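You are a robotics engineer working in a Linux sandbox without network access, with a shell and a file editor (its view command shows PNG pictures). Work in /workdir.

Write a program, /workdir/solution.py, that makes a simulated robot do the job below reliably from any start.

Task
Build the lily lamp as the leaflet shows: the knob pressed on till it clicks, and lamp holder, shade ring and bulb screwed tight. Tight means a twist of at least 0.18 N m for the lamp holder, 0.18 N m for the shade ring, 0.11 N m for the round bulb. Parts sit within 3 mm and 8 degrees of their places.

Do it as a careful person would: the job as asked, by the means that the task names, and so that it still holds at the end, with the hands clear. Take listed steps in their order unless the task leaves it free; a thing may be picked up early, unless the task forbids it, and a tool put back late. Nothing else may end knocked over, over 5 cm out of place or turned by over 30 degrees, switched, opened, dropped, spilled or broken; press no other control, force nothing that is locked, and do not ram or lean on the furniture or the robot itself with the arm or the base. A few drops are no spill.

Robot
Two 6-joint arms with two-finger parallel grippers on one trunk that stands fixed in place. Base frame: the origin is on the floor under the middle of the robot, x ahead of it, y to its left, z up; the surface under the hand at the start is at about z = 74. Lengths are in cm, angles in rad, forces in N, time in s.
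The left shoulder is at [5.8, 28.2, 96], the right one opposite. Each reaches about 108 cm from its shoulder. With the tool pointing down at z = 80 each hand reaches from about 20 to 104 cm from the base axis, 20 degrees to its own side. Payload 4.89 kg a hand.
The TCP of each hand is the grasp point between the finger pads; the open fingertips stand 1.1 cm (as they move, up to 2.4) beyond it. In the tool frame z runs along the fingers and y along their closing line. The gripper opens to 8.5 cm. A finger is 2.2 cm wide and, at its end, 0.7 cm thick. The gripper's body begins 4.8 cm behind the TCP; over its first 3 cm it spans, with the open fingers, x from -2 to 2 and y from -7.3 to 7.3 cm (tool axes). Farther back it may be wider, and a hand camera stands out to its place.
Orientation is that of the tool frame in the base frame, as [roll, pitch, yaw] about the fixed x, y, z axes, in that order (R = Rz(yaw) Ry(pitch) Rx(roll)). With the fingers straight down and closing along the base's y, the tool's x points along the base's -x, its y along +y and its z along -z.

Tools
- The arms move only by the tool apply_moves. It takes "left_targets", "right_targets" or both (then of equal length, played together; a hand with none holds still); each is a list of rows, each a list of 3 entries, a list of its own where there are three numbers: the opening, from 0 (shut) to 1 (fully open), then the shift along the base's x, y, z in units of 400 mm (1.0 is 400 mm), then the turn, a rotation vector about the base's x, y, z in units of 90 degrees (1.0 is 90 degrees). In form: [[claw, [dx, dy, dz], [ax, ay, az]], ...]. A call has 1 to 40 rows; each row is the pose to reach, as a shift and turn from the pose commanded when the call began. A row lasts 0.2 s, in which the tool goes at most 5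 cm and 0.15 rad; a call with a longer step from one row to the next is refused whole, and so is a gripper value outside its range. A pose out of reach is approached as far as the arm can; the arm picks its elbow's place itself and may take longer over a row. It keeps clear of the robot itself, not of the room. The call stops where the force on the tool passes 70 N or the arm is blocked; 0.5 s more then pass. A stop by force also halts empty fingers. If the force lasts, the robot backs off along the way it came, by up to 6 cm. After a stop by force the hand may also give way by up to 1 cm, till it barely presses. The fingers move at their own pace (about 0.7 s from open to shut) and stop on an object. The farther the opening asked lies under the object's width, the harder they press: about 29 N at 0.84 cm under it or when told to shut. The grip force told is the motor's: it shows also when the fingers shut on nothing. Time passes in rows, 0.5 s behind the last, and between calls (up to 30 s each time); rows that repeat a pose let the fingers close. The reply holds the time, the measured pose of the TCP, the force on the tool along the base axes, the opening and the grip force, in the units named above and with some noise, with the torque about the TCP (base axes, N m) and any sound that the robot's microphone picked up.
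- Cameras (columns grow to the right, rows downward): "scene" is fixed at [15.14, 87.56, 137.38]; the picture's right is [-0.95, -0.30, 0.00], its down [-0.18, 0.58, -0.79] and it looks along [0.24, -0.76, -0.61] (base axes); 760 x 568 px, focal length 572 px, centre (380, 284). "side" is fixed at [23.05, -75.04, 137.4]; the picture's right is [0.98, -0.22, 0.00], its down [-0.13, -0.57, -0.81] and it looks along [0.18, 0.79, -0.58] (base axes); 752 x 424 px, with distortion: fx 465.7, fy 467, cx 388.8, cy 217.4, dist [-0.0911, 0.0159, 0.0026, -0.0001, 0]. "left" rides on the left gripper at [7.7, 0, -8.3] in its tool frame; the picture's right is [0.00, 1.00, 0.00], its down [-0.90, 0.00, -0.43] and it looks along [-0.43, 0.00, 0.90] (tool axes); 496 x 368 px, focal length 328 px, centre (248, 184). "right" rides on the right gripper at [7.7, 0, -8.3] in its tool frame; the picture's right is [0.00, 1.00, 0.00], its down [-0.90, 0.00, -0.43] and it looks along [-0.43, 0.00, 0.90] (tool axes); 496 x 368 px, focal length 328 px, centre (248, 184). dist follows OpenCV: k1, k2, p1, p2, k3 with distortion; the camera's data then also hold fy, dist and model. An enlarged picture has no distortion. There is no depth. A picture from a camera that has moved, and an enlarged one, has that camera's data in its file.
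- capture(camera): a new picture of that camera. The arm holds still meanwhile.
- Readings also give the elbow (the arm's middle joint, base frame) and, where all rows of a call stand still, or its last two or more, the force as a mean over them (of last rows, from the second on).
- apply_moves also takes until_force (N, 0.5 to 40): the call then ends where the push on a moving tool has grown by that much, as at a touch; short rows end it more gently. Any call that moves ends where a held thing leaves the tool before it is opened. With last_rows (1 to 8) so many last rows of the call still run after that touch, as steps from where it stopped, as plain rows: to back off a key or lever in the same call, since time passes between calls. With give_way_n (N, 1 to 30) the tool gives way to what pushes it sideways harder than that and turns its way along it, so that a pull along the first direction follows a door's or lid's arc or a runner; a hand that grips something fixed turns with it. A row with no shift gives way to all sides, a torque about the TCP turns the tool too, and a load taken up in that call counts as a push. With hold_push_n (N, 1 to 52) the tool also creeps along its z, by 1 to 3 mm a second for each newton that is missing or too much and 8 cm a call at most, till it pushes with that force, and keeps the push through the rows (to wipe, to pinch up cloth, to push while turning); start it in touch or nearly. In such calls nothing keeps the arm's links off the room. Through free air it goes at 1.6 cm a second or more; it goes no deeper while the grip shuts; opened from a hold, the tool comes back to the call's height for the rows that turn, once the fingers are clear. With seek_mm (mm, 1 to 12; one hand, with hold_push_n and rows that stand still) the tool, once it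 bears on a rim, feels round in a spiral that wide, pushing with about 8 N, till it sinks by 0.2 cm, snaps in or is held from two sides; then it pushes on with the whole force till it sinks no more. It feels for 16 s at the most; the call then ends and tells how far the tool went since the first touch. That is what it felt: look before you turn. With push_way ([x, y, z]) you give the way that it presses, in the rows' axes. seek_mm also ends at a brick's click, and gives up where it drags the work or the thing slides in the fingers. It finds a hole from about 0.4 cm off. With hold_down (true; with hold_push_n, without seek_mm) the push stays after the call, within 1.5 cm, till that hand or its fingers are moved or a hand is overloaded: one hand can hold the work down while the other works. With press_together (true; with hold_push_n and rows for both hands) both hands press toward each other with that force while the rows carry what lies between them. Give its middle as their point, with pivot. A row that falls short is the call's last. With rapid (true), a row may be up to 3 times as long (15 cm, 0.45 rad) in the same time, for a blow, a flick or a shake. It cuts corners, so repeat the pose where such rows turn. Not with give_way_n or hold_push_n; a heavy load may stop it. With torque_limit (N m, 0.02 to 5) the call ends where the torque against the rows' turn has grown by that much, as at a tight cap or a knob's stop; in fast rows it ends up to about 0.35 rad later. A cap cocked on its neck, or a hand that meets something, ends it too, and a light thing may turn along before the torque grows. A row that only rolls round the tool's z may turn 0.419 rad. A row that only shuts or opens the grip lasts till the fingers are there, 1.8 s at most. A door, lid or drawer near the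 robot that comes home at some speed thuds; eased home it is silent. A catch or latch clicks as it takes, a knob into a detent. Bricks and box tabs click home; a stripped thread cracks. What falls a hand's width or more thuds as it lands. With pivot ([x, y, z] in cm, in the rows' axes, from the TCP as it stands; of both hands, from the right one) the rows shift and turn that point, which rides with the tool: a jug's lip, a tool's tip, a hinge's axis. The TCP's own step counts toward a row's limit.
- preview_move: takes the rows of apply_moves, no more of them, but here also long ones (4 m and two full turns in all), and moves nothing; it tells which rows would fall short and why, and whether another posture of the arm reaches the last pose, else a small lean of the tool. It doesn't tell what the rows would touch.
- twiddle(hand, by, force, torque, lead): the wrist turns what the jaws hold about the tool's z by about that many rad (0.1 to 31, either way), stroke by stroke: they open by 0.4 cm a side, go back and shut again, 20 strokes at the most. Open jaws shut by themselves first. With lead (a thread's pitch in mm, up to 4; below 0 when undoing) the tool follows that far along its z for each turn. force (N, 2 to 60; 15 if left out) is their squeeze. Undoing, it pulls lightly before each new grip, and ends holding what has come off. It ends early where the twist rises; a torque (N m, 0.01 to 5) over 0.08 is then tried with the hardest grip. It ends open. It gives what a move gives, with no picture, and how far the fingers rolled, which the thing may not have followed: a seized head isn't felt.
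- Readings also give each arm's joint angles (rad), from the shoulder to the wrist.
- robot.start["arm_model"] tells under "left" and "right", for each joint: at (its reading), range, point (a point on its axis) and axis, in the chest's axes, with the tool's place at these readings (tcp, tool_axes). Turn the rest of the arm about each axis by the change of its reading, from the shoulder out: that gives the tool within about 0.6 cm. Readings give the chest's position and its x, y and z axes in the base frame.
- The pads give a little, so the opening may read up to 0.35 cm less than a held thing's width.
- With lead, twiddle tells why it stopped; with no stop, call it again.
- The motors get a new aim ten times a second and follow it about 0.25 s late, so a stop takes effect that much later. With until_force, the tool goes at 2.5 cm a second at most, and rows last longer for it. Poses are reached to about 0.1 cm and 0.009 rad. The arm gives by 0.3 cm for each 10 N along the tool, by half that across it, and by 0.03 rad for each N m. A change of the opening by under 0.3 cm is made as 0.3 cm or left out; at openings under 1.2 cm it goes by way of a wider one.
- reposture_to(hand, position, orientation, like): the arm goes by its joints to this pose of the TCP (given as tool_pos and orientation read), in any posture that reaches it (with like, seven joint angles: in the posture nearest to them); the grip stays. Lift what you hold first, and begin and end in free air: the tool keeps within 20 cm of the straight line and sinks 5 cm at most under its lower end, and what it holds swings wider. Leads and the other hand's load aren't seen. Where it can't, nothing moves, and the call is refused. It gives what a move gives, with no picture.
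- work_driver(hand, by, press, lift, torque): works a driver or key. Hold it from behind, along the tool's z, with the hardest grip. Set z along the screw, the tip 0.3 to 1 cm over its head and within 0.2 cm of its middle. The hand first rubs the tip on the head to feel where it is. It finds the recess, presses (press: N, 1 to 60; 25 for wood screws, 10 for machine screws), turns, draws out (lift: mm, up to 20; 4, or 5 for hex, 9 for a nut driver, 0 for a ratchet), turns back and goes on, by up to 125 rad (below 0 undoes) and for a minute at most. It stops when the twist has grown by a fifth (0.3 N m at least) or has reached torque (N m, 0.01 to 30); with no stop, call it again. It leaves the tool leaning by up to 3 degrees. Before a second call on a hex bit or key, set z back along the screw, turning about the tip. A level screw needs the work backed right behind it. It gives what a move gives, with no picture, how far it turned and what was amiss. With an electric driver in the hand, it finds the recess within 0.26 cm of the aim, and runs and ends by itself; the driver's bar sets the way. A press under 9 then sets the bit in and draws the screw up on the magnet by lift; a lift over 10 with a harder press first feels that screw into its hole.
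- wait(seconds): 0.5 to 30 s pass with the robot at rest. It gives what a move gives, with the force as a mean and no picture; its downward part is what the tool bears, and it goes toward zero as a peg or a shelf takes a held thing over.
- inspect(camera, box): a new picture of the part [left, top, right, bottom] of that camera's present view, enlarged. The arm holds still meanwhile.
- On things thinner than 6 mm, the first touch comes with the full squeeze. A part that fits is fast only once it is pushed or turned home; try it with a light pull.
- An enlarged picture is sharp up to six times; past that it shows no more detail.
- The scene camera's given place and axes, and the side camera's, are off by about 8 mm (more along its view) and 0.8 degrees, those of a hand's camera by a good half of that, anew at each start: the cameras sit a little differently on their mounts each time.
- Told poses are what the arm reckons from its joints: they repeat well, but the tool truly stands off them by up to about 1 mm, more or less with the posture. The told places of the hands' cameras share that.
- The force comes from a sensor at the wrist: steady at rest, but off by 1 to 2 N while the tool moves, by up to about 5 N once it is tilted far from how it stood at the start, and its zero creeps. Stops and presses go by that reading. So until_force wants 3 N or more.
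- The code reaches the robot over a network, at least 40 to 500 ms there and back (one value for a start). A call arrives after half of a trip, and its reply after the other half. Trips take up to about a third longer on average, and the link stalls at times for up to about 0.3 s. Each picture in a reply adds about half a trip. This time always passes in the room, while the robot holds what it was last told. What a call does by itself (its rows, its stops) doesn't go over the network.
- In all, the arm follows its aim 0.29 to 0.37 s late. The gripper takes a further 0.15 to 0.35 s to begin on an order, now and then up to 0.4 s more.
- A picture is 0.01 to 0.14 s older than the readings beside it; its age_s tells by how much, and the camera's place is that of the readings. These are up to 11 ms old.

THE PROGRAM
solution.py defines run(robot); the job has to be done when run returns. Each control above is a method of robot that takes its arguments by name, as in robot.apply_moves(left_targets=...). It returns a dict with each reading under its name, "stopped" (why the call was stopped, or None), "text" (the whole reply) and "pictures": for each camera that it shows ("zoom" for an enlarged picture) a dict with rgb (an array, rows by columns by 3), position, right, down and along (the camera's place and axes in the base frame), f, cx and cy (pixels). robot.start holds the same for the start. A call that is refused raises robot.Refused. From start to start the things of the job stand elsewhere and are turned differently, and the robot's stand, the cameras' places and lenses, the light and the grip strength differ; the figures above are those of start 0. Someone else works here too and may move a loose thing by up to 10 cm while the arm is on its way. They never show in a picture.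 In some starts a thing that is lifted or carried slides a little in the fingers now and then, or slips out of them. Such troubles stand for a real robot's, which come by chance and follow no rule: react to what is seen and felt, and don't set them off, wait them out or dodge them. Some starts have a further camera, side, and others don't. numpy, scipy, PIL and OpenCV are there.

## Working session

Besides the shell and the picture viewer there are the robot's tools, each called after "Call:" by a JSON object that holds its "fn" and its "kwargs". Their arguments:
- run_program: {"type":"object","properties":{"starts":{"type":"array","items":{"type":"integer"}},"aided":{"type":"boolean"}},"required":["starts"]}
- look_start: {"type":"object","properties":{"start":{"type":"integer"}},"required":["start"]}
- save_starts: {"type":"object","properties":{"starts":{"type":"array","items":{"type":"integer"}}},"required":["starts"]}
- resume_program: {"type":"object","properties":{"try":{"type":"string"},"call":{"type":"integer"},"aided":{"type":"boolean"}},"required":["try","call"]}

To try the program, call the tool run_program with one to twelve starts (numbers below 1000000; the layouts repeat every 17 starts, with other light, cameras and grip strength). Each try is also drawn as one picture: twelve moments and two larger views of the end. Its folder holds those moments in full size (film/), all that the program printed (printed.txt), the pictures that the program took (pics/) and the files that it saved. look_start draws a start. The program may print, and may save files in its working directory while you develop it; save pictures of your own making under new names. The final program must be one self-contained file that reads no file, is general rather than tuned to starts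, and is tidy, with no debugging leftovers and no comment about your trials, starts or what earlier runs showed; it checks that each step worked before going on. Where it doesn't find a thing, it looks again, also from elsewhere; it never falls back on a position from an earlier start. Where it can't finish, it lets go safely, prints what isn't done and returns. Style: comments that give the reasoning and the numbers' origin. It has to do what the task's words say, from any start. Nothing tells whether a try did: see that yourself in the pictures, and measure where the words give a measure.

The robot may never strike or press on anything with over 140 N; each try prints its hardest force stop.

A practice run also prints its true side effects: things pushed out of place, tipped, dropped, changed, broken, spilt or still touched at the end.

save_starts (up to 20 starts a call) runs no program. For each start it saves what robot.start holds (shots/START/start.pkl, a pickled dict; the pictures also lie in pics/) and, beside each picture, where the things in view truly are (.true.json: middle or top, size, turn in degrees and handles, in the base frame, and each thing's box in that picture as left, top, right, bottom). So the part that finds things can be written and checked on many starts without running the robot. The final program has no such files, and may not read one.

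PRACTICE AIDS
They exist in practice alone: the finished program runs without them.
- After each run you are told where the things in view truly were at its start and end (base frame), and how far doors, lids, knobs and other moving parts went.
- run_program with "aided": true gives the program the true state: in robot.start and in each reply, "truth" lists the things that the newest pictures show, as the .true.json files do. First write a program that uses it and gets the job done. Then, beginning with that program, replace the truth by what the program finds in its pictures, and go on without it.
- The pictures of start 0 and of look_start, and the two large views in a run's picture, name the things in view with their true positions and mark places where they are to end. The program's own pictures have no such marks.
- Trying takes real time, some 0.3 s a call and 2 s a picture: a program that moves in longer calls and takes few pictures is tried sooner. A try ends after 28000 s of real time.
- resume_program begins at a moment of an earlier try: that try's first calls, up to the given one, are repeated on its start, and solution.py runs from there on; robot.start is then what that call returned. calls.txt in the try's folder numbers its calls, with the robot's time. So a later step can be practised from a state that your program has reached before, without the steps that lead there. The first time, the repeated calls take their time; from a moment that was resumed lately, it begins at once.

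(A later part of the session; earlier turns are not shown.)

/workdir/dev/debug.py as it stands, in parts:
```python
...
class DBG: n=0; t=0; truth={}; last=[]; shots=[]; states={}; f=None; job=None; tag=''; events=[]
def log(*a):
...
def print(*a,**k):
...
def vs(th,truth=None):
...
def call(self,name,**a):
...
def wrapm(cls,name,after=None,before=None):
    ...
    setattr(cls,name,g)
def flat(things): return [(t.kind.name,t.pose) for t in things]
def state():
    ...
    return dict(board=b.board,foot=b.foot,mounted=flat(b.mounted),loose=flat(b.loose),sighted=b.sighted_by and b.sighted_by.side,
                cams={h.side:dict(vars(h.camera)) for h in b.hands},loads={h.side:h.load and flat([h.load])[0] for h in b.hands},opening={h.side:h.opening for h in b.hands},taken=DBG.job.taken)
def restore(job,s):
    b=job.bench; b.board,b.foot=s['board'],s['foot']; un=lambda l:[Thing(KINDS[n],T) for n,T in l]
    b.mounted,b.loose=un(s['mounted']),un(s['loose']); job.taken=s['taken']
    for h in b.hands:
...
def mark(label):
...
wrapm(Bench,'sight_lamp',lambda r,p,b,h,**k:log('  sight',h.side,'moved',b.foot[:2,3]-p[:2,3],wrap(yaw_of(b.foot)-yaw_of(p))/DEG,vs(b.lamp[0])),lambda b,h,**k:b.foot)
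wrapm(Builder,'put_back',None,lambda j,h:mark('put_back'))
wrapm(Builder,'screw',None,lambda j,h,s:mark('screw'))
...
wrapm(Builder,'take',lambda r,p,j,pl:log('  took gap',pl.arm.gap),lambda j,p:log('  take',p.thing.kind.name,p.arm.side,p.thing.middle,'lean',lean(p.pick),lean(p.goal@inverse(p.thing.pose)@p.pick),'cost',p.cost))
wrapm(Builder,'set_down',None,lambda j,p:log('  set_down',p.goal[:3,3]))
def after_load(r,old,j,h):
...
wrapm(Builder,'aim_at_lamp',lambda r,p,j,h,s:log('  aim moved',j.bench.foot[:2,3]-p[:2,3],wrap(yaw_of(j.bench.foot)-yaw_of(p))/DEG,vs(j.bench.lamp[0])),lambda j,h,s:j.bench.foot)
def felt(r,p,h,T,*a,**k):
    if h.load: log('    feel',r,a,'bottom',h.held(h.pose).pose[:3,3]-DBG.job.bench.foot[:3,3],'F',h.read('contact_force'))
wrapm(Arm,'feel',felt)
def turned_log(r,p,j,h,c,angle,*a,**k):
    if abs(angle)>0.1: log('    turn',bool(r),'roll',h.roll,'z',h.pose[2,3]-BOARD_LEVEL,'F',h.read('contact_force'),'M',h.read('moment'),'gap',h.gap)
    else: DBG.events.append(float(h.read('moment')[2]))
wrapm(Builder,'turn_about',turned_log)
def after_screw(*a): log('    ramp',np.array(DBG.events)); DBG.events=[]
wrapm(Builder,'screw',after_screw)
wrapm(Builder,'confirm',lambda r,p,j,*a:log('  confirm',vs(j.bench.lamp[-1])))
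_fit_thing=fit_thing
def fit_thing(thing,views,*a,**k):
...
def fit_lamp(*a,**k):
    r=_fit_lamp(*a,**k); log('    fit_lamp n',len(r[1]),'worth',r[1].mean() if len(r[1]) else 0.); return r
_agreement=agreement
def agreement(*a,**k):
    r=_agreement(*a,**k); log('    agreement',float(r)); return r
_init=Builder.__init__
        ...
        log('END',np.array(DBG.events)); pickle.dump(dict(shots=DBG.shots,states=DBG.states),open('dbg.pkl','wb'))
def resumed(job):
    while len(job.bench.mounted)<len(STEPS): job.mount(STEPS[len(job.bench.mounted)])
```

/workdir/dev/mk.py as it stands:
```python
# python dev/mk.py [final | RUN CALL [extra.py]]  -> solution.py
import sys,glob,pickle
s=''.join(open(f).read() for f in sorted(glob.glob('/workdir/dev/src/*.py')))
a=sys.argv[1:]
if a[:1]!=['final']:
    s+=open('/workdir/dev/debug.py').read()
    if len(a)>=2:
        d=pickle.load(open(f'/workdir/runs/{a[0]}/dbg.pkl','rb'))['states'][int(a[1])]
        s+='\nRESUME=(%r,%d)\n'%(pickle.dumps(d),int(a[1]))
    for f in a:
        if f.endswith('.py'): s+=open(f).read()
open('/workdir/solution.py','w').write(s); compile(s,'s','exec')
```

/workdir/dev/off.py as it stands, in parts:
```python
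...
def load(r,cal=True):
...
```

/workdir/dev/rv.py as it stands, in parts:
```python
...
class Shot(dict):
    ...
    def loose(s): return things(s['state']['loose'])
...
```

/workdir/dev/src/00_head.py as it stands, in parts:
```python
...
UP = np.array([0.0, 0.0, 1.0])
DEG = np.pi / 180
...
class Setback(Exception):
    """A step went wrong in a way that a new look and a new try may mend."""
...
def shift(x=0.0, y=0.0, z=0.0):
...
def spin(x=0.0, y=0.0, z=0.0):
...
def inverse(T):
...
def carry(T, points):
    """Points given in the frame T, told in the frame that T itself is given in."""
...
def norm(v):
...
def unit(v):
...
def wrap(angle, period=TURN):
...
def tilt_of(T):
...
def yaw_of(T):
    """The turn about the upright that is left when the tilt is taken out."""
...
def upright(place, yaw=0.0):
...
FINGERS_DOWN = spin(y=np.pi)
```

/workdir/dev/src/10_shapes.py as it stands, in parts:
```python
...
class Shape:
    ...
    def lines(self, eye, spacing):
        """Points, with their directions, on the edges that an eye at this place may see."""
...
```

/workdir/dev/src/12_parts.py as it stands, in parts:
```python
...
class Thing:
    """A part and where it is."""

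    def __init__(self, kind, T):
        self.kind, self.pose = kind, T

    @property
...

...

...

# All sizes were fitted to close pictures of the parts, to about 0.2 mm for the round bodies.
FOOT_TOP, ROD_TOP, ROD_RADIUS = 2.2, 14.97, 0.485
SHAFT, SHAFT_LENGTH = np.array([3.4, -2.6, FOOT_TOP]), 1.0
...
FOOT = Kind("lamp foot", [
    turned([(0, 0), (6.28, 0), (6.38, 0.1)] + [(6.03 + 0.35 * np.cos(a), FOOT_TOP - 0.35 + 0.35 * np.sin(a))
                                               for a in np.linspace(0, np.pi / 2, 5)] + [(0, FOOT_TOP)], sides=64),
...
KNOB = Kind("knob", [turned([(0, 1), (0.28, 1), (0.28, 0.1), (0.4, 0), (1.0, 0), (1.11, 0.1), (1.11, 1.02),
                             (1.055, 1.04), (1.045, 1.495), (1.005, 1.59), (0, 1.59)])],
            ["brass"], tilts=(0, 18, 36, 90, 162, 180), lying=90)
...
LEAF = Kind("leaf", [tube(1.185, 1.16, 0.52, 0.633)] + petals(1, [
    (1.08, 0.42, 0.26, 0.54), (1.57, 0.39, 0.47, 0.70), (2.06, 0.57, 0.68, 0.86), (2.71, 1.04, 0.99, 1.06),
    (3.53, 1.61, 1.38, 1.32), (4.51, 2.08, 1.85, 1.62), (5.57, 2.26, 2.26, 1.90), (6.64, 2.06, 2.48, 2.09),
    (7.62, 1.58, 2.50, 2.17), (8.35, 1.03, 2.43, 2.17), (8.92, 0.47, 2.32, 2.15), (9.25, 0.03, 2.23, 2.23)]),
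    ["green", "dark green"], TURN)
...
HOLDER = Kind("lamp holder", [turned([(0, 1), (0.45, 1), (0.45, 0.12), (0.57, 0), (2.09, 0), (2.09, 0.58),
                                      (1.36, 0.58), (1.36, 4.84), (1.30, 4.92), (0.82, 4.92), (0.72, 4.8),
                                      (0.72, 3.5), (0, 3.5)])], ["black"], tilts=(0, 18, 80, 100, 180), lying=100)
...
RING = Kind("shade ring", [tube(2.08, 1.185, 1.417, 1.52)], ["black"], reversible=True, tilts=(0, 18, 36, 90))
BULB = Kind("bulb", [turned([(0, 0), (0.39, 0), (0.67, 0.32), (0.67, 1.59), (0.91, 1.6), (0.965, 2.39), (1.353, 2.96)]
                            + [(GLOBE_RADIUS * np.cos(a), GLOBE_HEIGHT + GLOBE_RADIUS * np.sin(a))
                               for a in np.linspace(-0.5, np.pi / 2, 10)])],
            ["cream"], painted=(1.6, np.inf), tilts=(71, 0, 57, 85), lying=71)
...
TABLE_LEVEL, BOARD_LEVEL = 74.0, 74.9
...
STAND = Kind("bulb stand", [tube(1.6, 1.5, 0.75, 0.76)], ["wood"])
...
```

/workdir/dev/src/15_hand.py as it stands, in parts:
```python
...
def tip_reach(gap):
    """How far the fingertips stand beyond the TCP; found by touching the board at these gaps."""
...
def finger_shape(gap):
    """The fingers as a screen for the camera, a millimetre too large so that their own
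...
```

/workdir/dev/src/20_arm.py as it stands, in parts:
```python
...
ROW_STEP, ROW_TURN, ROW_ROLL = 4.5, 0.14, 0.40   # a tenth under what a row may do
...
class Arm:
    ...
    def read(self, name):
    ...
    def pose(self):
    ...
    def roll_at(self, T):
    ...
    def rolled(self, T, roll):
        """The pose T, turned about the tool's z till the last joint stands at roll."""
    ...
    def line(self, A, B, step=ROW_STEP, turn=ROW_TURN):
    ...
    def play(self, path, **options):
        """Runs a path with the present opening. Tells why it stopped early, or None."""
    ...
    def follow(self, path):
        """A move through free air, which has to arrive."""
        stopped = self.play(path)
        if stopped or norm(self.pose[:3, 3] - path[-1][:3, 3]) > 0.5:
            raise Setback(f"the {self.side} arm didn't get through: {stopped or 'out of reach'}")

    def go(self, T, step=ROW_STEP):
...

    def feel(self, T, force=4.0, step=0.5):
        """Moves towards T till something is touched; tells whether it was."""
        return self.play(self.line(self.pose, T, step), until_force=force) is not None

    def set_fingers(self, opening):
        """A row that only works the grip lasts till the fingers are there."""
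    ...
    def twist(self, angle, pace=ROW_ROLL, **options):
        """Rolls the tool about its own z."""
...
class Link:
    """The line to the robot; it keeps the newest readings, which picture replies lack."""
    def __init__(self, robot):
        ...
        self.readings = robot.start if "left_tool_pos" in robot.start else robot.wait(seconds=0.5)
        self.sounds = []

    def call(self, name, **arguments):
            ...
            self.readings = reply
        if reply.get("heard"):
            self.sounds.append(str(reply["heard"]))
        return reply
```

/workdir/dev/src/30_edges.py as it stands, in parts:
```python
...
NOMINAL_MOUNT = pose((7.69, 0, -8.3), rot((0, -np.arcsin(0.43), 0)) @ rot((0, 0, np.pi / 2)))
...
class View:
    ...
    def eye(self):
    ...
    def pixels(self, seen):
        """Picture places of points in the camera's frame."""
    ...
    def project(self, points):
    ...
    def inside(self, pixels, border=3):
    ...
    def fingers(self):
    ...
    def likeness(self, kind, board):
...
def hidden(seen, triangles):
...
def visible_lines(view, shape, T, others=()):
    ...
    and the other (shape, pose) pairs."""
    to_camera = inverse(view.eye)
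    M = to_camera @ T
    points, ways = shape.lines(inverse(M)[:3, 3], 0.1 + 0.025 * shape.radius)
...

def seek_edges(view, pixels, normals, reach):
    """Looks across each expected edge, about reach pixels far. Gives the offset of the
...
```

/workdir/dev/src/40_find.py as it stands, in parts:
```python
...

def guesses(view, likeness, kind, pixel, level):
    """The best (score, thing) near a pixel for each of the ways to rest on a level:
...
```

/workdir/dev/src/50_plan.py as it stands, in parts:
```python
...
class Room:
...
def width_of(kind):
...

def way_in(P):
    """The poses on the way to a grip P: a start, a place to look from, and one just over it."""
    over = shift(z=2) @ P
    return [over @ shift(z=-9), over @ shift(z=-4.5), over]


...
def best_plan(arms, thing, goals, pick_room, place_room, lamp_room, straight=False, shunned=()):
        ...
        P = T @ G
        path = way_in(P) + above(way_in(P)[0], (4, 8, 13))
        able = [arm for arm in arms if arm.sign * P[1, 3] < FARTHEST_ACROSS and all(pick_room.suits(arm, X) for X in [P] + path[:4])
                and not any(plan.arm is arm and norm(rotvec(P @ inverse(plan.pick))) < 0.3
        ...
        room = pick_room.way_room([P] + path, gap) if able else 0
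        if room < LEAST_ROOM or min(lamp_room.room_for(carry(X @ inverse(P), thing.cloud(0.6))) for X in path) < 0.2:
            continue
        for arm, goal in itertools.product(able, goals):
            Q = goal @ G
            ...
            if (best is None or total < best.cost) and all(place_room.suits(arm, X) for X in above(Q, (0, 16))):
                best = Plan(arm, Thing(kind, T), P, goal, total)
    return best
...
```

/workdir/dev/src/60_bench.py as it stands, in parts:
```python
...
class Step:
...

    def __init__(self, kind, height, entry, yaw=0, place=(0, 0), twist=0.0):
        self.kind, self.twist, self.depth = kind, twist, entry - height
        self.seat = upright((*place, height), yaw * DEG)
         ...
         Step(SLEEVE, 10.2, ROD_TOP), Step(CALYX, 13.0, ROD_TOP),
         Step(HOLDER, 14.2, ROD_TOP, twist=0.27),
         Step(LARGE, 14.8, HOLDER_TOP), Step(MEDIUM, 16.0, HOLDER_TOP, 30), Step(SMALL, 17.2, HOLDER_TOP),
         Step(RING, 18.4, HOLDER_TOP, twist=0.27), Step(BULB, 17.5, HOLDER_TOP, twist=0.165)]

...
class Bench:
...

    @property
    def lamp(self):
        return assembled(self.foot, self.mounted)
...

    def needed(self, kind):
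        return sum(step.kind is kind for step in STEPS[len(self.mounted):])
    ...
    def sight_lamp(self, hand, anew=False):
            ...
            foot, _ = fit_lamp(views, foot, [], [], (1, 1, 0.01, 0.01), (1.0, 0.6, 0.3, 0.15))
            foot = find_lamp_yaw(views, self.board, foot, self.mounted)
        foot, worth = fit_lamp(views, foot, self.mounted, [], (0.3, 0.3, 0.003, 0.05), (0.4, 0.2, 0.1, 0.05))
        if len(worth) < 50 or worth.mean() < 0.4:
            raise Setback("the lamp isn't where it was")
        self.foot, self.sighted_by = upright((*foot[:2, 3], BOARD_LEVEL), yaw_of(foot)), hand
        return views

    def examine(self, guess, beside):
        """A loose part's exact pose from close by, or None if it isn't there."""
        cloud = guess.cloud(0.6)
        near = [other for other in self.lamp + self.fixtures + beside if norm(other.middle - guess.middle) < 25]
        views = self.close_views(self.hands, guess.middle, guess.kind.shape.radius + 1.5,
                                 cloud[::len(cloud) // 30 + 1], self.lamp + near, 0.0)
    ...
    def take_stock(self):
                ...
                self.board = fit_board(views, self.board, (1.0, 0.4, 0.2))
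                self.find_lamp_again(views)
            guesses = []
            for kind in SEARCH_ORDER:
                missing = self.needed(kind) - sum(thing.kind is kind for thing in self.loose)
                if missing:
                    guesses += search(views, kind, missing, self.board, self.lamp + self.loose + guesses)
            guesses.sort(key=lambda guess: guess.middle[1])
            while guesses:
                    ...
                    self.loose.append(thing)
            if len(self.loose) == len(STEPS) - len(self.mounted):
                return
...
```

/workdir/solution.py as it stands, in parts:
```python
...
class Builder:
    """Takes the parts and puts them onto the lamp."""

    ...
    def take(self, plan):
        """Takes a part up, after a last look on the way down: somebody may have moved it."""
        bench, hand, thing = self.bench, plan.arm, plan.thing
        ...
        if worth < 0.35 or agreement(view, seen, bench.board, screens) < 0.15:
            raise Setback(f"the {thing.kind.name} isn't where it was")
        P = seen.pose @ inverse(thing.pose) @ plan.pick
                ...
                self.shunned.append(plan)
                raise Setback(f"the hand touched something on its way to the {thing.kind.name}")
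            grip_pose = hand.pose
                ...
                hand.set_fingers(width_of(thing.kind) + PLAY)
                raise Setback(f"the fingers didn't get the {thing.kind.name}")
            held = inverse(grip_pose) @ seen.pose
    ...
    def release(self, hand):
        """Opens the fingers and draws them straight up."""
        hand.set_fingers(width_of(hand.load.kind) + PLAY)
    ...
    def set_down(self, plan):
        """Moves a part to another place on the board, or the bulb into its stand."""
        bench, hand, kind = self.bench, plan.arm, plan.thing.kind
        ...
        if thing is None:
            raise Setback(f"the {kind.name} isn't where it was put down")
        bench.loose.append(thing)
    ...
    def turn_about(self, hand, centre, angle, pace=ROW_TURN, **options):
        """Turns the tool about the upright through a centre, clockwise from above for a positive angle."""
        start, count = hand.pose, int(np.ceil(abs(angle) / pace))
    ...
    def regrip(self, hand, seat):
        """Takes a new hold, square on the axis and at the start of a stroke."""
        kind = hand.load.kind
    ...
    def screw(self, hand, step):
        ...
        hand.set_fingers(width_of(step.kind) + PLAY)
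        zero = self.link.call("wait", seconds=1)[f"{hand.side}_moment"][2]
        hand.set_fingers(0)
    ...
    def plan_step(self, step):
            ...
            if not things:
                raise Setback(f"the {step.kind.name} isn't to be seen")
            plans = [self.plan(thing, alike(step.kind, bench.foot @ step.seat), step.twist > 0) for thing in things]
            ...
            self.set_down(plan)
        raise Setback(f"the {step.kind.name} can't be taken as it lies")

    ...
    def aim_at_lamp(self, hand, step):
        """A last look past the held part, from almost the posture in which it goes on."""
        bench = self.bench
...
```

```bash
cd /workdir && cp -r dev/src dev/src_ctx4 && python - <<'EOF'
import re
def sub(f,a,b,n=1):
    p='/workdir/dev/src/'+f; s=open(p).read(); assert s.count(a)>=1,(f,a); open(p,'w').write(s.replace(a,b) if n==0 else s.replace(a,b,n))
# ---- arm
sub('20_arm.py','''        """A move through free air, which has to arrive."""
        stopped = self.play(path)
        if stopped or norm(self.pose[:3, 3] - path[-1][:3, 3]) > 0.5:
''','''        """A move through free air, which has to arrive. Rows count from the commanded pose,
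        which a push may have left up to a centimetre off the measured one; a second move mends that."""
        stopped = self.play(path)
        if not stopped and 0.25 < norm(self.pose[:3, 3] - path[-1][:3, 3]) < 1.5:
            stopped = self.play(self.line(self.pose, path[-1]))
        if stopped or norm(self.pose[:3, 3] - path[-1][:3, 3]) > 0.5:
''')
sub('20_arm.py','''    def feel(self, T, force=4.0, step=0.5):
        """Moves towards T till something is touched; tells whether it was."""
        return self.play(self.line(self.pose, T, step), until_force=force) is not None
''','''    def feel(self, rise, force, step):
        """Moves straight up or down till the push has grown by force; tells whether it has."""
        return self.play(self.line(self.pose, shift(z=rise) @ self.pose, step), until_force=force) is not None

    def seek(self, force):
        """Feels round on a rim till the held part sinks, then pushes it down with force."""
        self.play([self.pose] * 3, hold_push_n=force, seek_mm=4, push_way=[0, 0, -1])
''')
sub('20_arm.py','''        self.sounds = []
''','''        self.clicked = False    # whether a snap has been heard since this was last reset
''')
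sub('20_arm.py','''        if reply.get("heard"):
            self.sounds.append(str(reply["heard"]))
''','''        self.clicked |= "snap" in str(reply.get("heard"))
''')
# ---- edges
sub('30_edges.py','''    @property
    def grid(self):''','''    def shows(self, points, models):
        """Which points are in the picture, and behind neither the fingers nor these (shape, pose) pairs."""
        to_camera = inverse(self.eye)
        seen = carry(to_camera, points)
        shown = self.inside(self.pixels(seen))
        if shown.any():
            screens = [(finger_shape(self.gap), self.tool), *models]
            shown[shown] = ~hidden(seen[shown], np.vstack([carry(to_camera @ T, shape.triangles) for shape, T in screens]))
        return shown

    @property
    def grid(self):''')
s=open('/workdir/dev/src/30_edges.py').read()
a=s.index('    to_camera = inverse(view.eye)\n    M = to_camera @ T'); b=s.index('def seek_edges')
s=s[:a]+'''    points, ways = shape.lines(carry(inverse(T), view.eye[:3, 3]), 0.1 + 0.025 * shape.radius)
    shown = view.shows(carry(T, points), [(shape, T), *others])
    return points[shown], ways[shown]


'''+s[b:]
open('/workdir/dev/src/30_edges.py','w').write(s)
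# ---- find
s=open('/workdir/dev/src/40_find.py').read()
a=s.index('def agreement'); b=s.index('def guesses')
s=s[:a]+'''def colour_share(thing, views, board, screens):
    """How much the pictures have a thing's own colour where they should show it, from 0 to 1."""
    kind, values = thing.kind, []
    cloud = kind.shape.cloud(round(kind.shape.radius / 12, 2))
    points = carry(thing.pose, cloud[(cloud[:, 2] >= kind.painted[0]) & (cloud[:, 2] <= kind.painted[1])])
    for view in views:
        column, row = np.round(view.project(points[view.shows(points, [thing.model] + screens)])).astype(int).T
        values.extend(view.likeness(kind, board)[row, column])
    return np.mean(values) if values else 0.0


'''+s[b:]
open('/workdir/dev/src/40_find.py','w').write(s)
# ---- plan
sub('50_plan.py','''def way_in(P):
    """The poses on the way to a grip P: a start, a place to look from, and one just over it."""
    over = shift(z=2) @ P
    return [over @ shift(z=-9), over @ shift(z=-4.5), over]
''','''def way_in(P, threaded):
    """The poses on the way to a grip P: a start, a place to look from, and one just over it.
    The way runs along the fingers, or along the rod if the part is threaded onto that."""
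    over = shift(z=2) @ P
    return [shift(z=back) @ over if threaded else over @ shift(z=-back) for back in (9, 4.5, 0)]
''')
sub('50_plan.py','''        path = way_in(P) + above(way_in(P)[0], (4, 8, 13))
''','''        path = way_in(P, thing.threaded)
        path += above(path[0], (4, 8, 13))
''')
sub('50_plan.py','''        if room < LEAST_ROOM or min(lamp_room.room_for(carry(X @ inverse(P), thing.cloud(0.6))) for X in path) < 0.2:
            continue
''','''        if room < LEAST_ROOM or not (thing.threaded or all(
                lamp_room.room_for(carry(X @ inverse(P), thing.cloud(0.6))) > 0.2 for X in path)):
            continue
''')
sub('50_plan.py','''Plan(arm, Thing(kind, T), P, goal, total)''','''Plan(arm, Thing(kind, T, thing.threaded), P, goal, total)''')
sub('12_parts.py','''    """A part and where it is."""

    def __init__(self, kind, T):
        self.kind, self.pose = kind, T
''','''    """A part and where it is. A threaded part is on the lamp, but not yet as it should be."""

    def __init__(self, kind, T, threaded=False):
        self.kind, self.pose, self.threaded = kind, T, threaded
''')
# ---- bench
sub('60_bench.py','''    def needed(self, kind):''','''    def around(self, thing, loose):
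        """The things that may hide this one or be taken for it; not the foot, if it lies on that."""
        on_foot = int(norm((thing.middle - self.foot[:3, 3])[:2]) < FOOT_RADIUS)
        return [other for other in self.lamp[on_foot:] + self.fixtures + loose
                if other is not thing and norm(other.middle - thing.middle) < 25]

    def needed(self, kind):''')
sub('60_bench.py','''        cloud = guess.cloud(0.6)
        near = [other for other in self.lamp + self.fixtures + beside if norm(other.middle - guess.middle) < 25]
''','''        cloud, near = guess.cloud(0.6), self.around(guess, beside)
''')
sub('60_bench.py','''            foot = find_lamp_yaw(views, self.board, foot, self.mounted)
        foot, worth''','''            foot = find_lamp_yaw(views, self.board, foot, self.mounted)
        foot, worth''')
sub('60_bench.py','''        self.foot, self.sighted_by = upright((*foot[:2, 3], BOARD_LEVEL), yaw_of(foot)), hand
        return views
''','''        self.correct_foot(foot)
        self.sighted_by = hand
        return views

    def correct_foot(self, foot):
        """Takes a new measure of the foot's pose. Two pictures tell its turn only to about
        2 degrees, far worse than the six of the calibration, so a smaller change is taken for noise."""
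        turn = wrap(yaw_of(foot) - yaw_of(self.foot))
        self.foot = upright((*foot[:2, 3], BOARD_LEVEL), yaw_of(self.foot) + turn * (abs(turn) > 2.5 * DEG))

    def find_threaded(self, views):
        """The next step's part if close pictures of the lamp show it there, at whatever turn; else None."""
        step, screens = STEPS[len(self.mounted)], [thing.model for thing in self.lamp]
        best = (0.0, None)
        for turn in np.arange(0, step.kind.period + 1e-6, 12 * DEG):
            guess = Thing(step.kind, self.foot @ step.seat @ spin(z=turn))
            seen, worth = fit_thing(guess, views, screens, (0.1, 0.1, 0.3, 0.03, 0.03, 0.1), (0.5, 0.3, 0.15, 0.08, 0.05))
            best = max(best, (worth + colour_share(seen, views, self.board, screens), seen), key=lambda entry: entry[0])
            if best[0] > 1.3:
                break
        return Thing(step.kind, best[1].pose, threaded=True) if best[0] > 1.0 else None
''')
sub('60_bench.py','''                self.find_lamp_again(views)
            guesses = []
''','''                self.find_lamp_again(views)
            elif number == 1:
                self.loose += filter(None, [self.find_threaded(self.sight_lamp(self.sighted_by))])
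            guesses = []
''')
sub('60_bench.py','''                if missing:
                    guesses += search(views, kind, missing, self.board, self.lamp + self.loose + guesses)
''','''                if missing > 0:     # from the second round on it may also have fallen onto the foot
                    guesses += search(views, kind, missing, self.board, self.lamp[int(number > 0):] + self.loose + guesses)
''')
sub('60_bench.py','''            if len(self.loose) == len(STEPS) - len(self.mounted):''','''            if len(self.loose) >= len(STEPS) - len(self.mounted):''')
sub('12_parts.py','FOOT_TOP, ROD_TOP, ROD_RADIUS = 2.2, 14.97, 0.485','FOOT_RADIUS, FOOT_TOP, ROD_RADIUS, ROD_TOP = 6.38, 2.2, 0.485, 14.97')
sub('12_parts.py','(6.28, 0), (6.38, 0.1)]','(6.28, 0), (FOOT_RADIUS, 0.1)]')
EOF
cat > dev/src/70_build.py <<'EOF'


# ------------------------------------------------------------------------ building

ATTEMPTS = 5        # at each step
HOVER = 3.0         # how high over its way in a held part is measured
STROKE = 2.75       # the roll on either side of a screwing stroke; 40 rows of ROW_TURN allow 2.8


class Builder:
    """Takes the parts and puts them onto the lamp."""

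    def __init__(self, robot):
        self.link = Link(robot)
        self.bench = Bench(self.link)
        self.shunned = []       # plans that have failed
        self.taken = None       # the part in hand, as it lay

    # ---- choosing

    def plan(self, thing, goals, straight=False):
        bench = self.bench
        rest = [other for other in bench.loose if other is not thing]
        fast = bench.lamp + bench.fixtures
        return best_plan(bench.hands, thing, goals, Room(bench.board, [thing], rest + fast),
                         Room(bench.board, fast, rest), Room(bench.board, [], bench.lamp), straight, self.shunned)

    def free_spots(self, thing):
        """Three places on the board with room for a thing and the hand, roomy and near ones first."""
        bench = self.bench
        tree = cKDTree(np.vstack([other.cloud(0.6)[:, :2] for other in bench.others(thing)]))
        places = carry(bench.board, [(x, y, 0) for x in np.arange(-10, 11, 2) for y in np.arange(-36, 37, 2)])
        room = np.minimum(tree.query(places[:, :2])[0] - thing.kind.shape.radius, 8)
        # With the tool upright an arm can't come within 28 cm of its base.
        out = np.min([norm((places - hand.base)[:, :2]) for hand in bench.hands], axis=0) > 34
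        spots = []
        for i in np.argsort(0.05 * norm(places - thing.middle) - room):
            if room[i] > 1.5 and out[i] and all(norm(places[i] - spot) > 6 for spot in spots + [thing.middle]):
                spots.append(places[i])
        return spots[:3]

    def resting_poses(self, thing):
        """Ways to leave a thing, each at any turn: upright if that can be, else as it lies now."""
        kind, spots = thing.kind, self.free_spots(thing)
        standing = [Thing(kind, self.bench.fixtures[0].pose)] if kind is BULB else [Thing(kind, upright(spot)) for spot in spots]
        lying = [resting(kind, squared(thing)[0][:3, :3], spot, BOARD_LEVEL) for spot in spots]
        for left in standing + lying * int(tilt_of(thing.pose) > 10 * DEG):
            middle = carry(pose(left.pose[:3, 3]), (0, 0, 0)) if left in standing and kind is not LEAF else left.middle
            yield [pose(middle) @ spin(z=turn) @ pose(-middle) @ left.pose for turn in np.arange(0, 360, 15) * DEG]

    def detour(self, thing):
        """A plan that leaves a thing in the open, where it is easier to take, or None."""
        return next(filter(None, (self.plan(thing, goals) for goals in self.resting_poses(thing))), None)

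    # ---- taking and putting down

    def take(self, plan):
        """Takes a part up, after a last look on the way down: somebody may have moved it."""
        bench, hand, thing = self.bench, plan.arm, plan.thing
        known = min(bench.loose, key=lambda other: norm(other.middle - thing.middle))
        hand.set_fingers(width_of(thing.kind) + PLAY)
        bench.travel(hand, way_in(plan.pick, thing.threaded)[0])
        screens = [other.model for other in bench.around(known, bench.loose)]
        view = hand.look(thing.middle, thing.kind.shape.radius + 1.5)
        seen, worth = fit_thing(thing, [view], screens, (0.2, 0.2, 0.003, 0.001, 0.001, 0.03), (0.3, 0.15, 0.08, 0.05))
        if worth < 0.4 or colour_share(seen, [view], bench.board, screens) < 0.3:
            raise Setback(f"the {thing.kind.name} isn't where it was")
        P = seen.pose @ inverse(thing.pose) @ plan.pick
        start, near, over = way_in(P, thing.threaded)
        try:
            stopped = hand.play(hand.line(hand.pose, near, 0.5) + hand.line(near, over, 0.5) + hand.line(over, P, 0.25),
                                until_force=4)
            if stopped and norm(hand.pose[:3, 3] - P[:3, 3]) > 0.25:
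                self.shunned.append(plan)
                raise Setback(f"the hand touched something on its way to the {thing.kind.name}")
            held = inverse(hand.pose) @ seen.pose
            hand.set_fingers(0)
            if abs(hand.gap - width_of(thing.kind)) > 0.3:
                hand.set_fingers(width_of(thing.kind) + PLAY)
                raise Setback(f"the fingers didn't get the {thing.kind.name}")
            hand.load, self.taken = Thing(thing.kind, shift(y=-carry(held, grip_centre(thing.kind))[1]) @ held), thing
            bench.loose.remove(known)
        finally:
            back = over if norm(hand.pose[:3, 3] - P[:3, 3]) < 2 else hand.pose
            hand.follow(hand.line(hand.pose, back, 0.7) + hand.line(back, start, 2))

    @staticmethod
    def check_grip(hand, kind):
        if hand.gap < width_of(kind) - 0.4:
            hand.load = None
            raise Setback(f"the {kind.name} isn't between the fingers")

    def measure_load(self, hand):
        """Measures how the part sits in the fingers. The pads keep it centred between them and,
        unless it is a ball, square to them; it can slide along them and swing about their closing line."""
        kind, tool = hand.load.kind, hand.pose
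        self.check_grip(hand, kind)
        part, closing = hand.held(tool), tool[:3, 1]
        across = unit(np.cross(closing, part.pose[:3, 2]))
        frame = pose(carry(part.pose, grip_centre(kind)), np.stack([across, closing, np.cross(across, closing)], 1))
        doubt = (0.2, 0.02, 0.2, 0.06 if kind is BULB else 0.005, 0.06, 0.1)
        view = hand.look(part.middle, kind.shape.radius + 1)

        def fitted(change):
            guess = Thing(kind, frame @ change @ inverse(frame) @ part.pose)
            return fit_thing(guess, [view], [], doubt, (0.3, 0.15, 0.08, 0.04), frame)

        seen, worth = fitted(np.eye(4))
        if worth < 0.7:
            changes = [change for way in (-1, 1) for change in (
                shift(x=0.5 * way), shift(z=0.5 * way), spin(y=0.15 * way), spin(z=0.12 * way), spin(z=0.25 * way))]
            seen, worth = max([(seen, worth + 0.03)] + [fitted(change) for change in changes], key=lambda entry: entry[1])
        if worth < 0.4:
            raise Setback(f"the {kind.name} doesn't sit in the fingers as it was taken")
        # One picture tells the distance only by the size, to about 2 mm. Unless the part has
        # plainly slid, the distance at which it was taken is the better guess.
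        slide, ray = carry(seen.pose, grip_centre(kind)) - frame[:3, 3], unit(frame[:3, 3] - view.eye[:3, 3])
        doubtful = ray * (ray @ slide) * (norm(slide) < 0.25)
        hand.load = Thing(kind, inverse(tool) @ shift(*-doubtful) @ seen.pose)

    def lower(self, hand, goal, depth=0.0):
        """Brings the held part down till it touches at a goal that lies so deep under a rim that
        it has to pass. Tells whether it got past the rim.

        A stop takes effect a quarter of a second late, so the steps are short where a touch is
        expected: the foot tips over at 4 N sideways on the rod's top. The bores leave less play
        than the arm's own error, so a part that catches on the rim is felt in."""
        kind, aim = hand.load.kind, goal @ inverse(hand.load.pose)

        def height():
            return hand.pose[2, 3] - aim[2, 3]

        def sink(to, force, step):
            touched = height() > to and hand.feel(to - height(), force, step)
            self.check_grip(hand, kind)
            return touched

        hand.go(raised(aim, hand.pose[2, 3]))
        if depth and (sink(depth + 0.5, 3.5, 0.4) or sink(depth - 0.7, 3.5, 0.1)):
            hand.seek(12 if kind is KNOB else 4)
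            if height() > depth - 0.45:
                return False
        sink(0.5, 10 if depth else 3.5, 0.4)
        sink(-0.7, 4, 0.1)
        return True

    @staticmethod
    def release(hand, kind):
        """Opens the fingers and draws them straight up."""
        hand.set_fingers(width_of(kind) + PLAY)
        hand.load = None
        hand.go(shift(z=3) @ hand.pose, 1.0)

    def depth_of(self, goal):
        """How deep a place to leave a part lies under a rim: only the bulb's stand has one."""
        return STAND.height if norm(goal[:3, 3] - self.bench.fixtures[0].pose[:3, 3]) < 1 else 0.0

    def move_aside(self, plan):
        """Moves a part to another place on the board, or the bulb into its stand."""
        bench, hand, kind, depth = self.bench, plan.arm, plan.thing.kind, self.depth_of(plan.goal)
        self.take(plan)
        bench.travel(hand, shift(z=depth + HOVER) @ plan.goal @ inverse(hand.load.pose))
        self.measure_load(hand)
        if not self.lower(hand, plan.goal, depth):
            raise Setback(f"the {kind.name} doesn't go into its stand")
        self.release(hand, kind)
        thing = bench.examine(Thing(kind, plan.goal), bench.loose)
        if thing is None:
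            raise Setback(f"the {kind.name} isn't where it was put down")
        bench.loose.append(thing)

    def put_down(self, hand):
        """Leaves the held part at the first free place that its present grip allows."""
        bench, kind = self.bench, hand.load.kind
        room = Room(bench.board, bench.fixtures, bench.lamp + bench.loose)
        for goals in self.resting_poses(self.taken):
            for goal in goals:
                way = above(goal @ inverse(hand.load.pose))
                if all(room.suits(hand, T) for T in way) and room.way_room(way, width_of(kind) + PLAY) >= LEAST_ROOM:
                    bench.travel(hand, way[3])
                    if self.lower(hand, goal, self.depth_of(goal)):
                        return self.release(hand, kind)
                    break
        raise Setback(f"there is no place to put the {kind.name} down")

    def empty_hands(self):
        for hand in self.bench.hands:
            if hand.load:
                hand.set_fingers(0)
                if hand.gap > width_of(hand.load.kind) - 0.4:
                    self.put_down(hand)
            hand.load = None
            if hand.opening == 0:
                hand.set_fingers(hand.gap + PLAY)

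    # ---- pressing and screwing

    def press(self, hand, step):
        """Presses the knob home with shut fingertips, as it would only slide between the pads."""
        bench = self.bench
        top, room = carry(bench.foot @ step.seat, KNOB.height * UP), Room(bench.board, bench.lamp[:1], bench.loose)
        # The tool leans a little, so that only one edge of the fingertips meets the knob's middle.
        poses = [pose(top) @ spin(z=way) @ spin(y=lean) @ FINGERS_DOWN @ shift(x=1.1 * np.sign(lean), z=-tip_reach(0))
                 for lean in (10 * DEG, -10 * DEG, 20 * DEG, -20 * DEG) for way in np.arange(0, 360, 30) * DEG]
        poses = [T for T in poses if room.suits(hand, T) and room.way_room(above(T), 0) > 1]
        if not poses:
            raise Setback("the knob can't be reached from above")
        hand.set_fingers(0)
        bench.travel(hand, shift(z=1.5) @ poses[0])
        # Push fits take up to 30 N, under which the arm gives 0.9 cm.
        hand.feel(-3, 35, 0.1)
        hand.go(shift(z=3) @ hand.pose, 1.0)

    @staticmethod
    def turn_about(hand, centre, angle, **options):
        """Turns the tool about the upright through a centre, clockwise from above for a positive angle."""
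        start, count = hand.pose, int(np.ceil(abs(angle) / ROW_TURN))
        return hand.play([pose(centre) @ spin(z=-angle * (i + 1) / count) @ pose(-centre) @ start
                          for i in range(count)], **options)

    def stroke(self, hand, centre):
        """Turns as far as the wrist goes, under a light push. Tells whether the twist has risen."""
        return self.turn_about(hand, centre, STROKE - hand.roll, hold_push_n=4, torque_limit=0.1) is not None

    def start_thread(self, hand, step, goal):
        """Sets the held part onto its thread and turns it. Tells whether it then withstands a light pull."""
        self.lower(hand, shift(z=step.thread) @ goal, step.depth - step.thread)
        self.stroke(hand, goal[:3, 3])
        self.check_grip(hand, step.kind)
        return hand.feel(0.8, 7, 0.1)

    def regrip(self, hand, kind, seat):
        """Takes a new hold, square on the axis and at the start of a stroke."""
        hand.set_fingers(width_of(kind) + PLAY)
        T = seat @ grip(kind, 0, 0, GRIPS[kind][1][0] + 0.2, False)
        hand.go(hand.rolled(T, hand.roll), 0.5)
        hand.twist(-STROKE - hand.roll)
        hand.go(hand.rolled(T, -STROKE))

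    def screw(self, hand, step):
        """Turns a part down in strokes, then tightens it in small steps."""
        kind, seat = step.kind, self.bench.foot @ step.seat
        for _ in range(9):
            self.regrip(hand, kind, seat)
            hand.set_fingers(0)
            self.check_grip(hand, kind)
            if self.stroke(hand, seat[:3, 3]):
                break
        else:
            raise Setback(f"the {kind.name} turns and turns without getting tight")
        self.regrip(hand, kind, seat)
        zero = np.mean([self.link.call("wait", seconds=0.5)[f"{hand.side}_moment"][2] for _ in range(3)])
        hand.set_fingers(0)
        twists = []
        for _ in range(40):
            self.turn_about(hand, seat[:3, 3], 0.04)
            twists.append(hand.read("moment")[2] - zero)
            if np.mean(twists[-2:]) > step.twist:
                return self.release(hand, kind)
        raise Setback(f"the {kind.name} doesn't get tight")

    # ---- the steps

    def plan_step(self, step):
        """The best way to do a step. If there is none, the part or a neighbour is first moved aside."""
        bench = self.bench
        for _ in range(4):
            things = [thing for thing in bench.loose if thing.kind is step.kind]
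            things = [thing for thing in things if thing.threaded] or things
            if not things:
                raise Setback(f"the {step.kind.name} isn't to be seen")
            plans = [self.plan(thing, alike(step.kind, bench.foot @ step.seat), step.twist > 0) for thing in things]
            if any(plans):
                return min(filter(None, plans), key=lambda plan: plan.cost)
            gaps = {other: cKDTree(things[0].cloud(0.6)).query(other.cloud(0.6))[0].min() for other in bench.loose}
            neighbours = [other for other in sorted(gaps, key=gaps.get) if gaps[other] < 6 and other not in things]
            plan = next(filter(None, map(self.detour, things + neighbours)), None)
            if plan is None:
                break
            self.move_aside(plan)
        self.shunned.clear()
        raise Setback(f"the {step.kind.name} can't be taken as it lies")

    def aim_at_lamp(self, hand, step):
        """A last look past the held part, from almost the posture in which it goes on."""
        bench = self.bench
        view = hand.look(carry(bench.foot, 0.5 * (step.seat[2, 3] + step.depth) * UP), 8)
        foot, worth = fit_lamp([view], bench.foot, bench.mounted, [hand.held(hand.pose).model],
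                               (0.1, 0.1, 0.003, 0.001), (0.2, 0.1, 0.05))
        if len(worth) > 50:
            if worth.mean() < 0.3:
                raise Setback("the lamp isn't where it was")
            bench.correct_foot(foot)

    def put_on(self, step):
        """Takes a step's part and leaves it on the lamp. Gives the hand that did it."""
        bench = self.bench
        plan = self.plan_step(step)
        hand, seat = plan.arm, inverse(bench.foot) @ plan.goal
        if bench.sighted_by is not hand:
            bench.sight_lamp(hand)
        self.take(plan)
        if step.twist:
            seat = seat @ spin(z=hand.roll_at(bench.foot @ seat @ inverse(hand.load.pose)) + STROKE)
        for _ in range(3):
            bench.travel(hand, shift(z=step.depth + HOVER) @ bench.foot @ seat @ inverse(hand.load.pose))
            self.measure_load(hand)
            self.aim_at_lamp(hand, step)
            goal = bench.foot @ seat
            if self.start_thread(hand, step, goal) if step.twist else self.lower(hand, goal, step.depth):
                self.release(hand, step.kind)
                return hand
        raise Setback(f"the {step.kind.name} doesn't go on")

    def mount(self, step):
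        """Does one step of the leaflet and checks it in close pictures."""
        bench, kind = self.bench, step.kind
        # A part that may already be fast on the lamp is never lifted again: the lamp would come along.
        begun = [thing for thing in bench.loose if thing.threaded and (step.twist or kind is KNOB)]
        if begun:
            hand = bench.sighted_by
            bench.loose.remove(begun[0])
        else:
            self.link.clicked = False
            hand = self.put_on(step)
        if step.twist:
            if begun:
                hand.set_fingers(width_of(kind) + PLAY)
                bench.travel(hand, hand.rolled(shift(z=4) @ bench.foot @ step.seat @ grip(kind, 0, 0, GRIPS[kind][1][0], False), -STROKE))
            self.screw(hand, step)
        elif kind is KNOB and not self.link.clicked:
            self.press(hand, step)
        part = self.confirm(hand, step)
        bench.mounted.append(Thing(kind, step.seat))

    def confirm(self, hand, step):
        """Looks whether a step's part sits within a part of what the task allows: 3 mm and 8 degrees."""
        bench, kind = self.bench, step.kind
        part = bench.find_threaded(bench.sight_lamp(hand))
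        if part is None:
            raise Setback(f"the {kind.name} isn't on the lamp")
        off = inverse(bench.foot @ step.seat) @ part.pose
        if abs(off[2, 3]) > 0.25 or (kind.period and abs(wrap(yaw_of(off), kind.period)) > 4 * DEG):
            raise Setback(f"the {kind.name} doesn't sit right")
        return part

    def get_ready(self):
        bench = self.bench
        self.empty_hands()
        if bench.foot is None:
            bench.find_workplace()
        for hand in bench.hands:
            if hand.camera.mount is NOMINAL_MOUNT:
                bench.calibrate_camera(hand)
        bench.take_stock()

    def build(self):
        """Goes through the steps. After a setback it frees its hands and looks at everything anew."""
        bench, setbacks = self.bench, [0] * len(STEPS)
        while len(bench.mounted) < len(STEPS) and max(setbacks) < ATTEMPTS:
            try:
                self.get_ready()
                while len(bench.mounted) < len(STEPS):
                    self.mount(STEPS[len(bench.mounted)])
            except Setback as setback:
                setbacks[len(bench.mounted)] += 1
                print(f"Step {len(bench.mounted) + 1}: {setback}.")
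        try:
            self.empty_hands()
            for hand in bench.hands:
                if bench.foot is not None:
                    bench.park(hand)
        except Setback as setback:
            print(f"While clearing the hands: {setback}.")
        left = [step.kind.name for step in STEPS[len(bench.mounted):]]
        print("Not done: " + ", ".join(left) + "." if left else "The lamp is built.")


def run(robot):
    Builder(robot).build()
EOF
python - <<'EOF'
def sub(p,a,b):
    p='/workdir/dev/'+p; s=open(p).read(); assert a in s,(p,a); open(p,'w').write(s.replace(a,b))
sub('src/60_bench.py','''    def __init__(self, kind, height, entry, yaw=0, place=(0, 0), twist=0.0):
        self.kind, self.twist, self.depth = kind, twist, entry - height''','''    def __init__(self, kind, height, entry, yaw=0, place=(0, 0), twist=0.0, thread=0.0):
        self.kind, self.twist, self.thread, self.depth = kind, twist, thread, entry - height''')
sub('src/60_bench.py','Step(HOLDER, 14.2, ROD_TOP, twist=0.27)','Step(HOLDER, 14.2, ROD_TOP, twist=0.27, thread=ROD_TOP - 14.2)')
sub('src/60_bench.py','Step(RING, 18.4, HOLDER_TOP, twist=0.27), Step(BULB, 17.5, HOLDER_TOP, twist=0.165)','Step(RING, 18.4, HOLDER_TOP, twist=0.27, thread=HOLDER_TOP - 18.4), Step(BULB, 17.5, HOLDER_TOP, twist=0.165, thread=0.7)')
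sub('debug.py',"wrapm(Builder,'put_back',None,lambda j,h:mark('put_back'))","wrapm(Builder,'put_down',None,lambda j,h:mark('put_down'))\nwrapm(Builder,'press',lambda r,p,j,h,s:log('  pressed',j.link.clicked),lambda j,h,s:mark('press'))")
sub('debug.py',"wrapm(Builder,'set_down',None,lambda j,p:log('  set_down',p.goal[:3,3]))","wrapm(Builder,'move_aside',None,lambda j,p:log('  move_aside',p.goal[:3,3],'tilt',tilt_of(p.goal)/DEG))")
sub('debug.py',"""def felt(r,p,h,T,*a,**k):
    if h.load: log('    feel',r,a,'bottom',h.held(h.pose).pose[:3,3]-DBG.job.bench.foot[:3,3],'F',h.read('contact_force'))
wrapm(Arm,'feel',felt)""","""def felt(r,p,h,*a,**k):
    log('    feel' if len(a)>1 else '    seek',r,np.array(a),'bottom',(h.held(h.pose).pose if h.load else h.pose)[:3,3]-DBG.job.bench.foot[:3,3],'F',h.read('contact_force'),'' if len(a)>1 else h.link.readings['text'].split('chest axes')[-1].split('\\n',1)[-1][:300].replace('\\n',' | '))
wrapm(Arm,'feel',felt); wrapm(Arm,'seek',felt)""")
sub('debug.py',"""def turned_log(r,p,j,h,c,angle,*a,**k):
    if abs(angle)>0.1: log('    turn',bool(r),'roll',h.roll,'z',h.pose[2,3]-BOARD_LEVEL,""","""def turned_log(r,p,h,c,angle,*a,**k):
    if abs(angle)>0.1: log('    turn',bool(r),'roll',h.roll,'z',p-BOARD_LEVEL,h.pose[2,3]-BOARD_LEVEL,""")
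sub('debug.py',"wrapm(Builder,'turn_about',turned_log)","wrapm(Builder,'turn_about',turned_log,lambda h,*a,**k:h.pose[2,3]); Builder.turn_about=staticmethod(Builder.turn_about)")
sub('debug.py',"wrapm(Builder,'confirm',lambda r,p,j,*a:log('  confirm',vs(j.bench.lamp[-1])))","wrapm(Builder,'confirm',lambda r,p,j,h,s:log('  confirm seen',vs(r),'SEAT',vs(Thing(s.kind,j.bench.foot@s.seat))))")
sub('debug.py',"""_agreement=agreement
def agreement(*a,**k):
    r=_agreement(*a,**k); log('    agreement',float(r)); return r""","""_colour_share=colour_share
def colour_share(*a,**k):
    r=_colour_share(*a,**k); log('    colour',float(r)); return r""")
sub('debug.py',"def flat(things): return [(t.kind.name,t.pose) for t in things]","def flat(things): return [(t.kind.name,t.pose) for t in things]")
sub('debug.py',"taken=DBG.job.taken)","taken=DBG.job.taken and flat([DBG.job.taken]))")
sub('debug.py',"job.taken=s['taken']","job.taken=un(s['taken'])[0] if isinstance(s['taken'],list) else None")
sub('debug.py',"""def resumed(job):
    while len(job.bench.mounted)<len(STEPS): job.mount(STEPS[len(job.bench.mounted)])""","""def resumed(job):
    ready=job.get_ready
    def skip(): job.get_ready=ready
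    job.get_ready=skip; job.build()""")
EOF
grep -n "==" runs/017_start26/log.txt | tail -3; python dev/mk.py 017_start26 315
```

```text
150: 254  621.6 == mount 7 lamp holder
160: 265  647.4 == screw
171: 315  762.2 == mount 8 large whorl
```

Call:
{"fn": "resume_program", "kwargs": {"try": "017_start26", "call": 315, "aided": true}}

```text
start 26: the program ran to its end; ended at 1295 s after 203 calls; force stops 0; side effects: none; picture: runs/019_start26/film.png
truly, at the start (base frame, cm): lamp foot middle [59.0, 0.0, 82.4], turned -90.0 degrees; stem sleeve middle [35.4, 9.6, 75.1], turned 95.0 degrees; stem leaf middle [42.3, 35.8, 76.2], turned 24.0 degrees; stem sleeve middle [37.1, -5.1, 75.4], turned -164.0 degrees; stem leaf middle [41.0, 22.2, 76.2], turned 164.0 degrees; stem sleeve middle [46.2, -3.2, 76.3], turned -5.0 degrees; green star calyx middle [66.5, 13.0, 75.5], turned -90.0 degrees; large petal whorl middle [61.0, 31.5, 76.8], turned -90.0 degrees; medium petal whorl middle [63.0, -18.5, 77.1], turned -90.0 degrees; small petal whorl middle [45.9, -39.8, 77.3], turned 128.0 degrees; lamp holder middle [45.6, 3.2, 77.3], turned -158.0 degrees; shade ring middle [46.4, 14.5, 75.5], turned -80.0 degrees; round bulb middle [50.7, -21.0, 76.5], turned -13.0 degrees; dimmer knob middle [49.4, 20.8, 75.7], turned 21.0 degrees; red lead middle [66.7, -54.5, 74.3]; lamp work board middle [56.0, 0.0, 75.2], turned -90.0 degrees
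truly, at the end (base frame, cm): lamp foot middle [59.0, 0.0, 82.4], turned -91.0 degrees; stem sleeve middle [59.0, 0.0, 86.5], turned 134.0 degrees; stem leaf middle [60.3, -3.8, 85.2], turned -72.0 degrees; stem sleeve middle [59.0, 0.1, 78.5], turned 177.0 degrees; stem leaf middle [57.7, 3.9, 81.2], turned 109.0 degrees; stem sleeve middle [59.0, 0.0, 82.5], turned -6.0 degrees; green star calyx middle [59.0, -0.5, 88.5], turned -92.0 degrees; large petal whorl middle [59.1, 0.0, 91.5], turned -158.0 degrees; medium petal whorl middle [59.0, 0.0, 93.1], turned -69.0 degrees; small petal whorl middle [59.0, 0.0, 94.5], turned 141.0 degrees; lamp holder middle [59.0, 0.0, 91.5], turned -106.0 degrees; shade ring middle [59.0, 0.0, 93.9], turned -71.0 degrees; round bulb middle [59.0, 0.0, 95.7], turned 115.0 degrees; dimmer knob middle [56.4, -3.3, 77.9], turned 7.0 degrees
The lamp is built.
```

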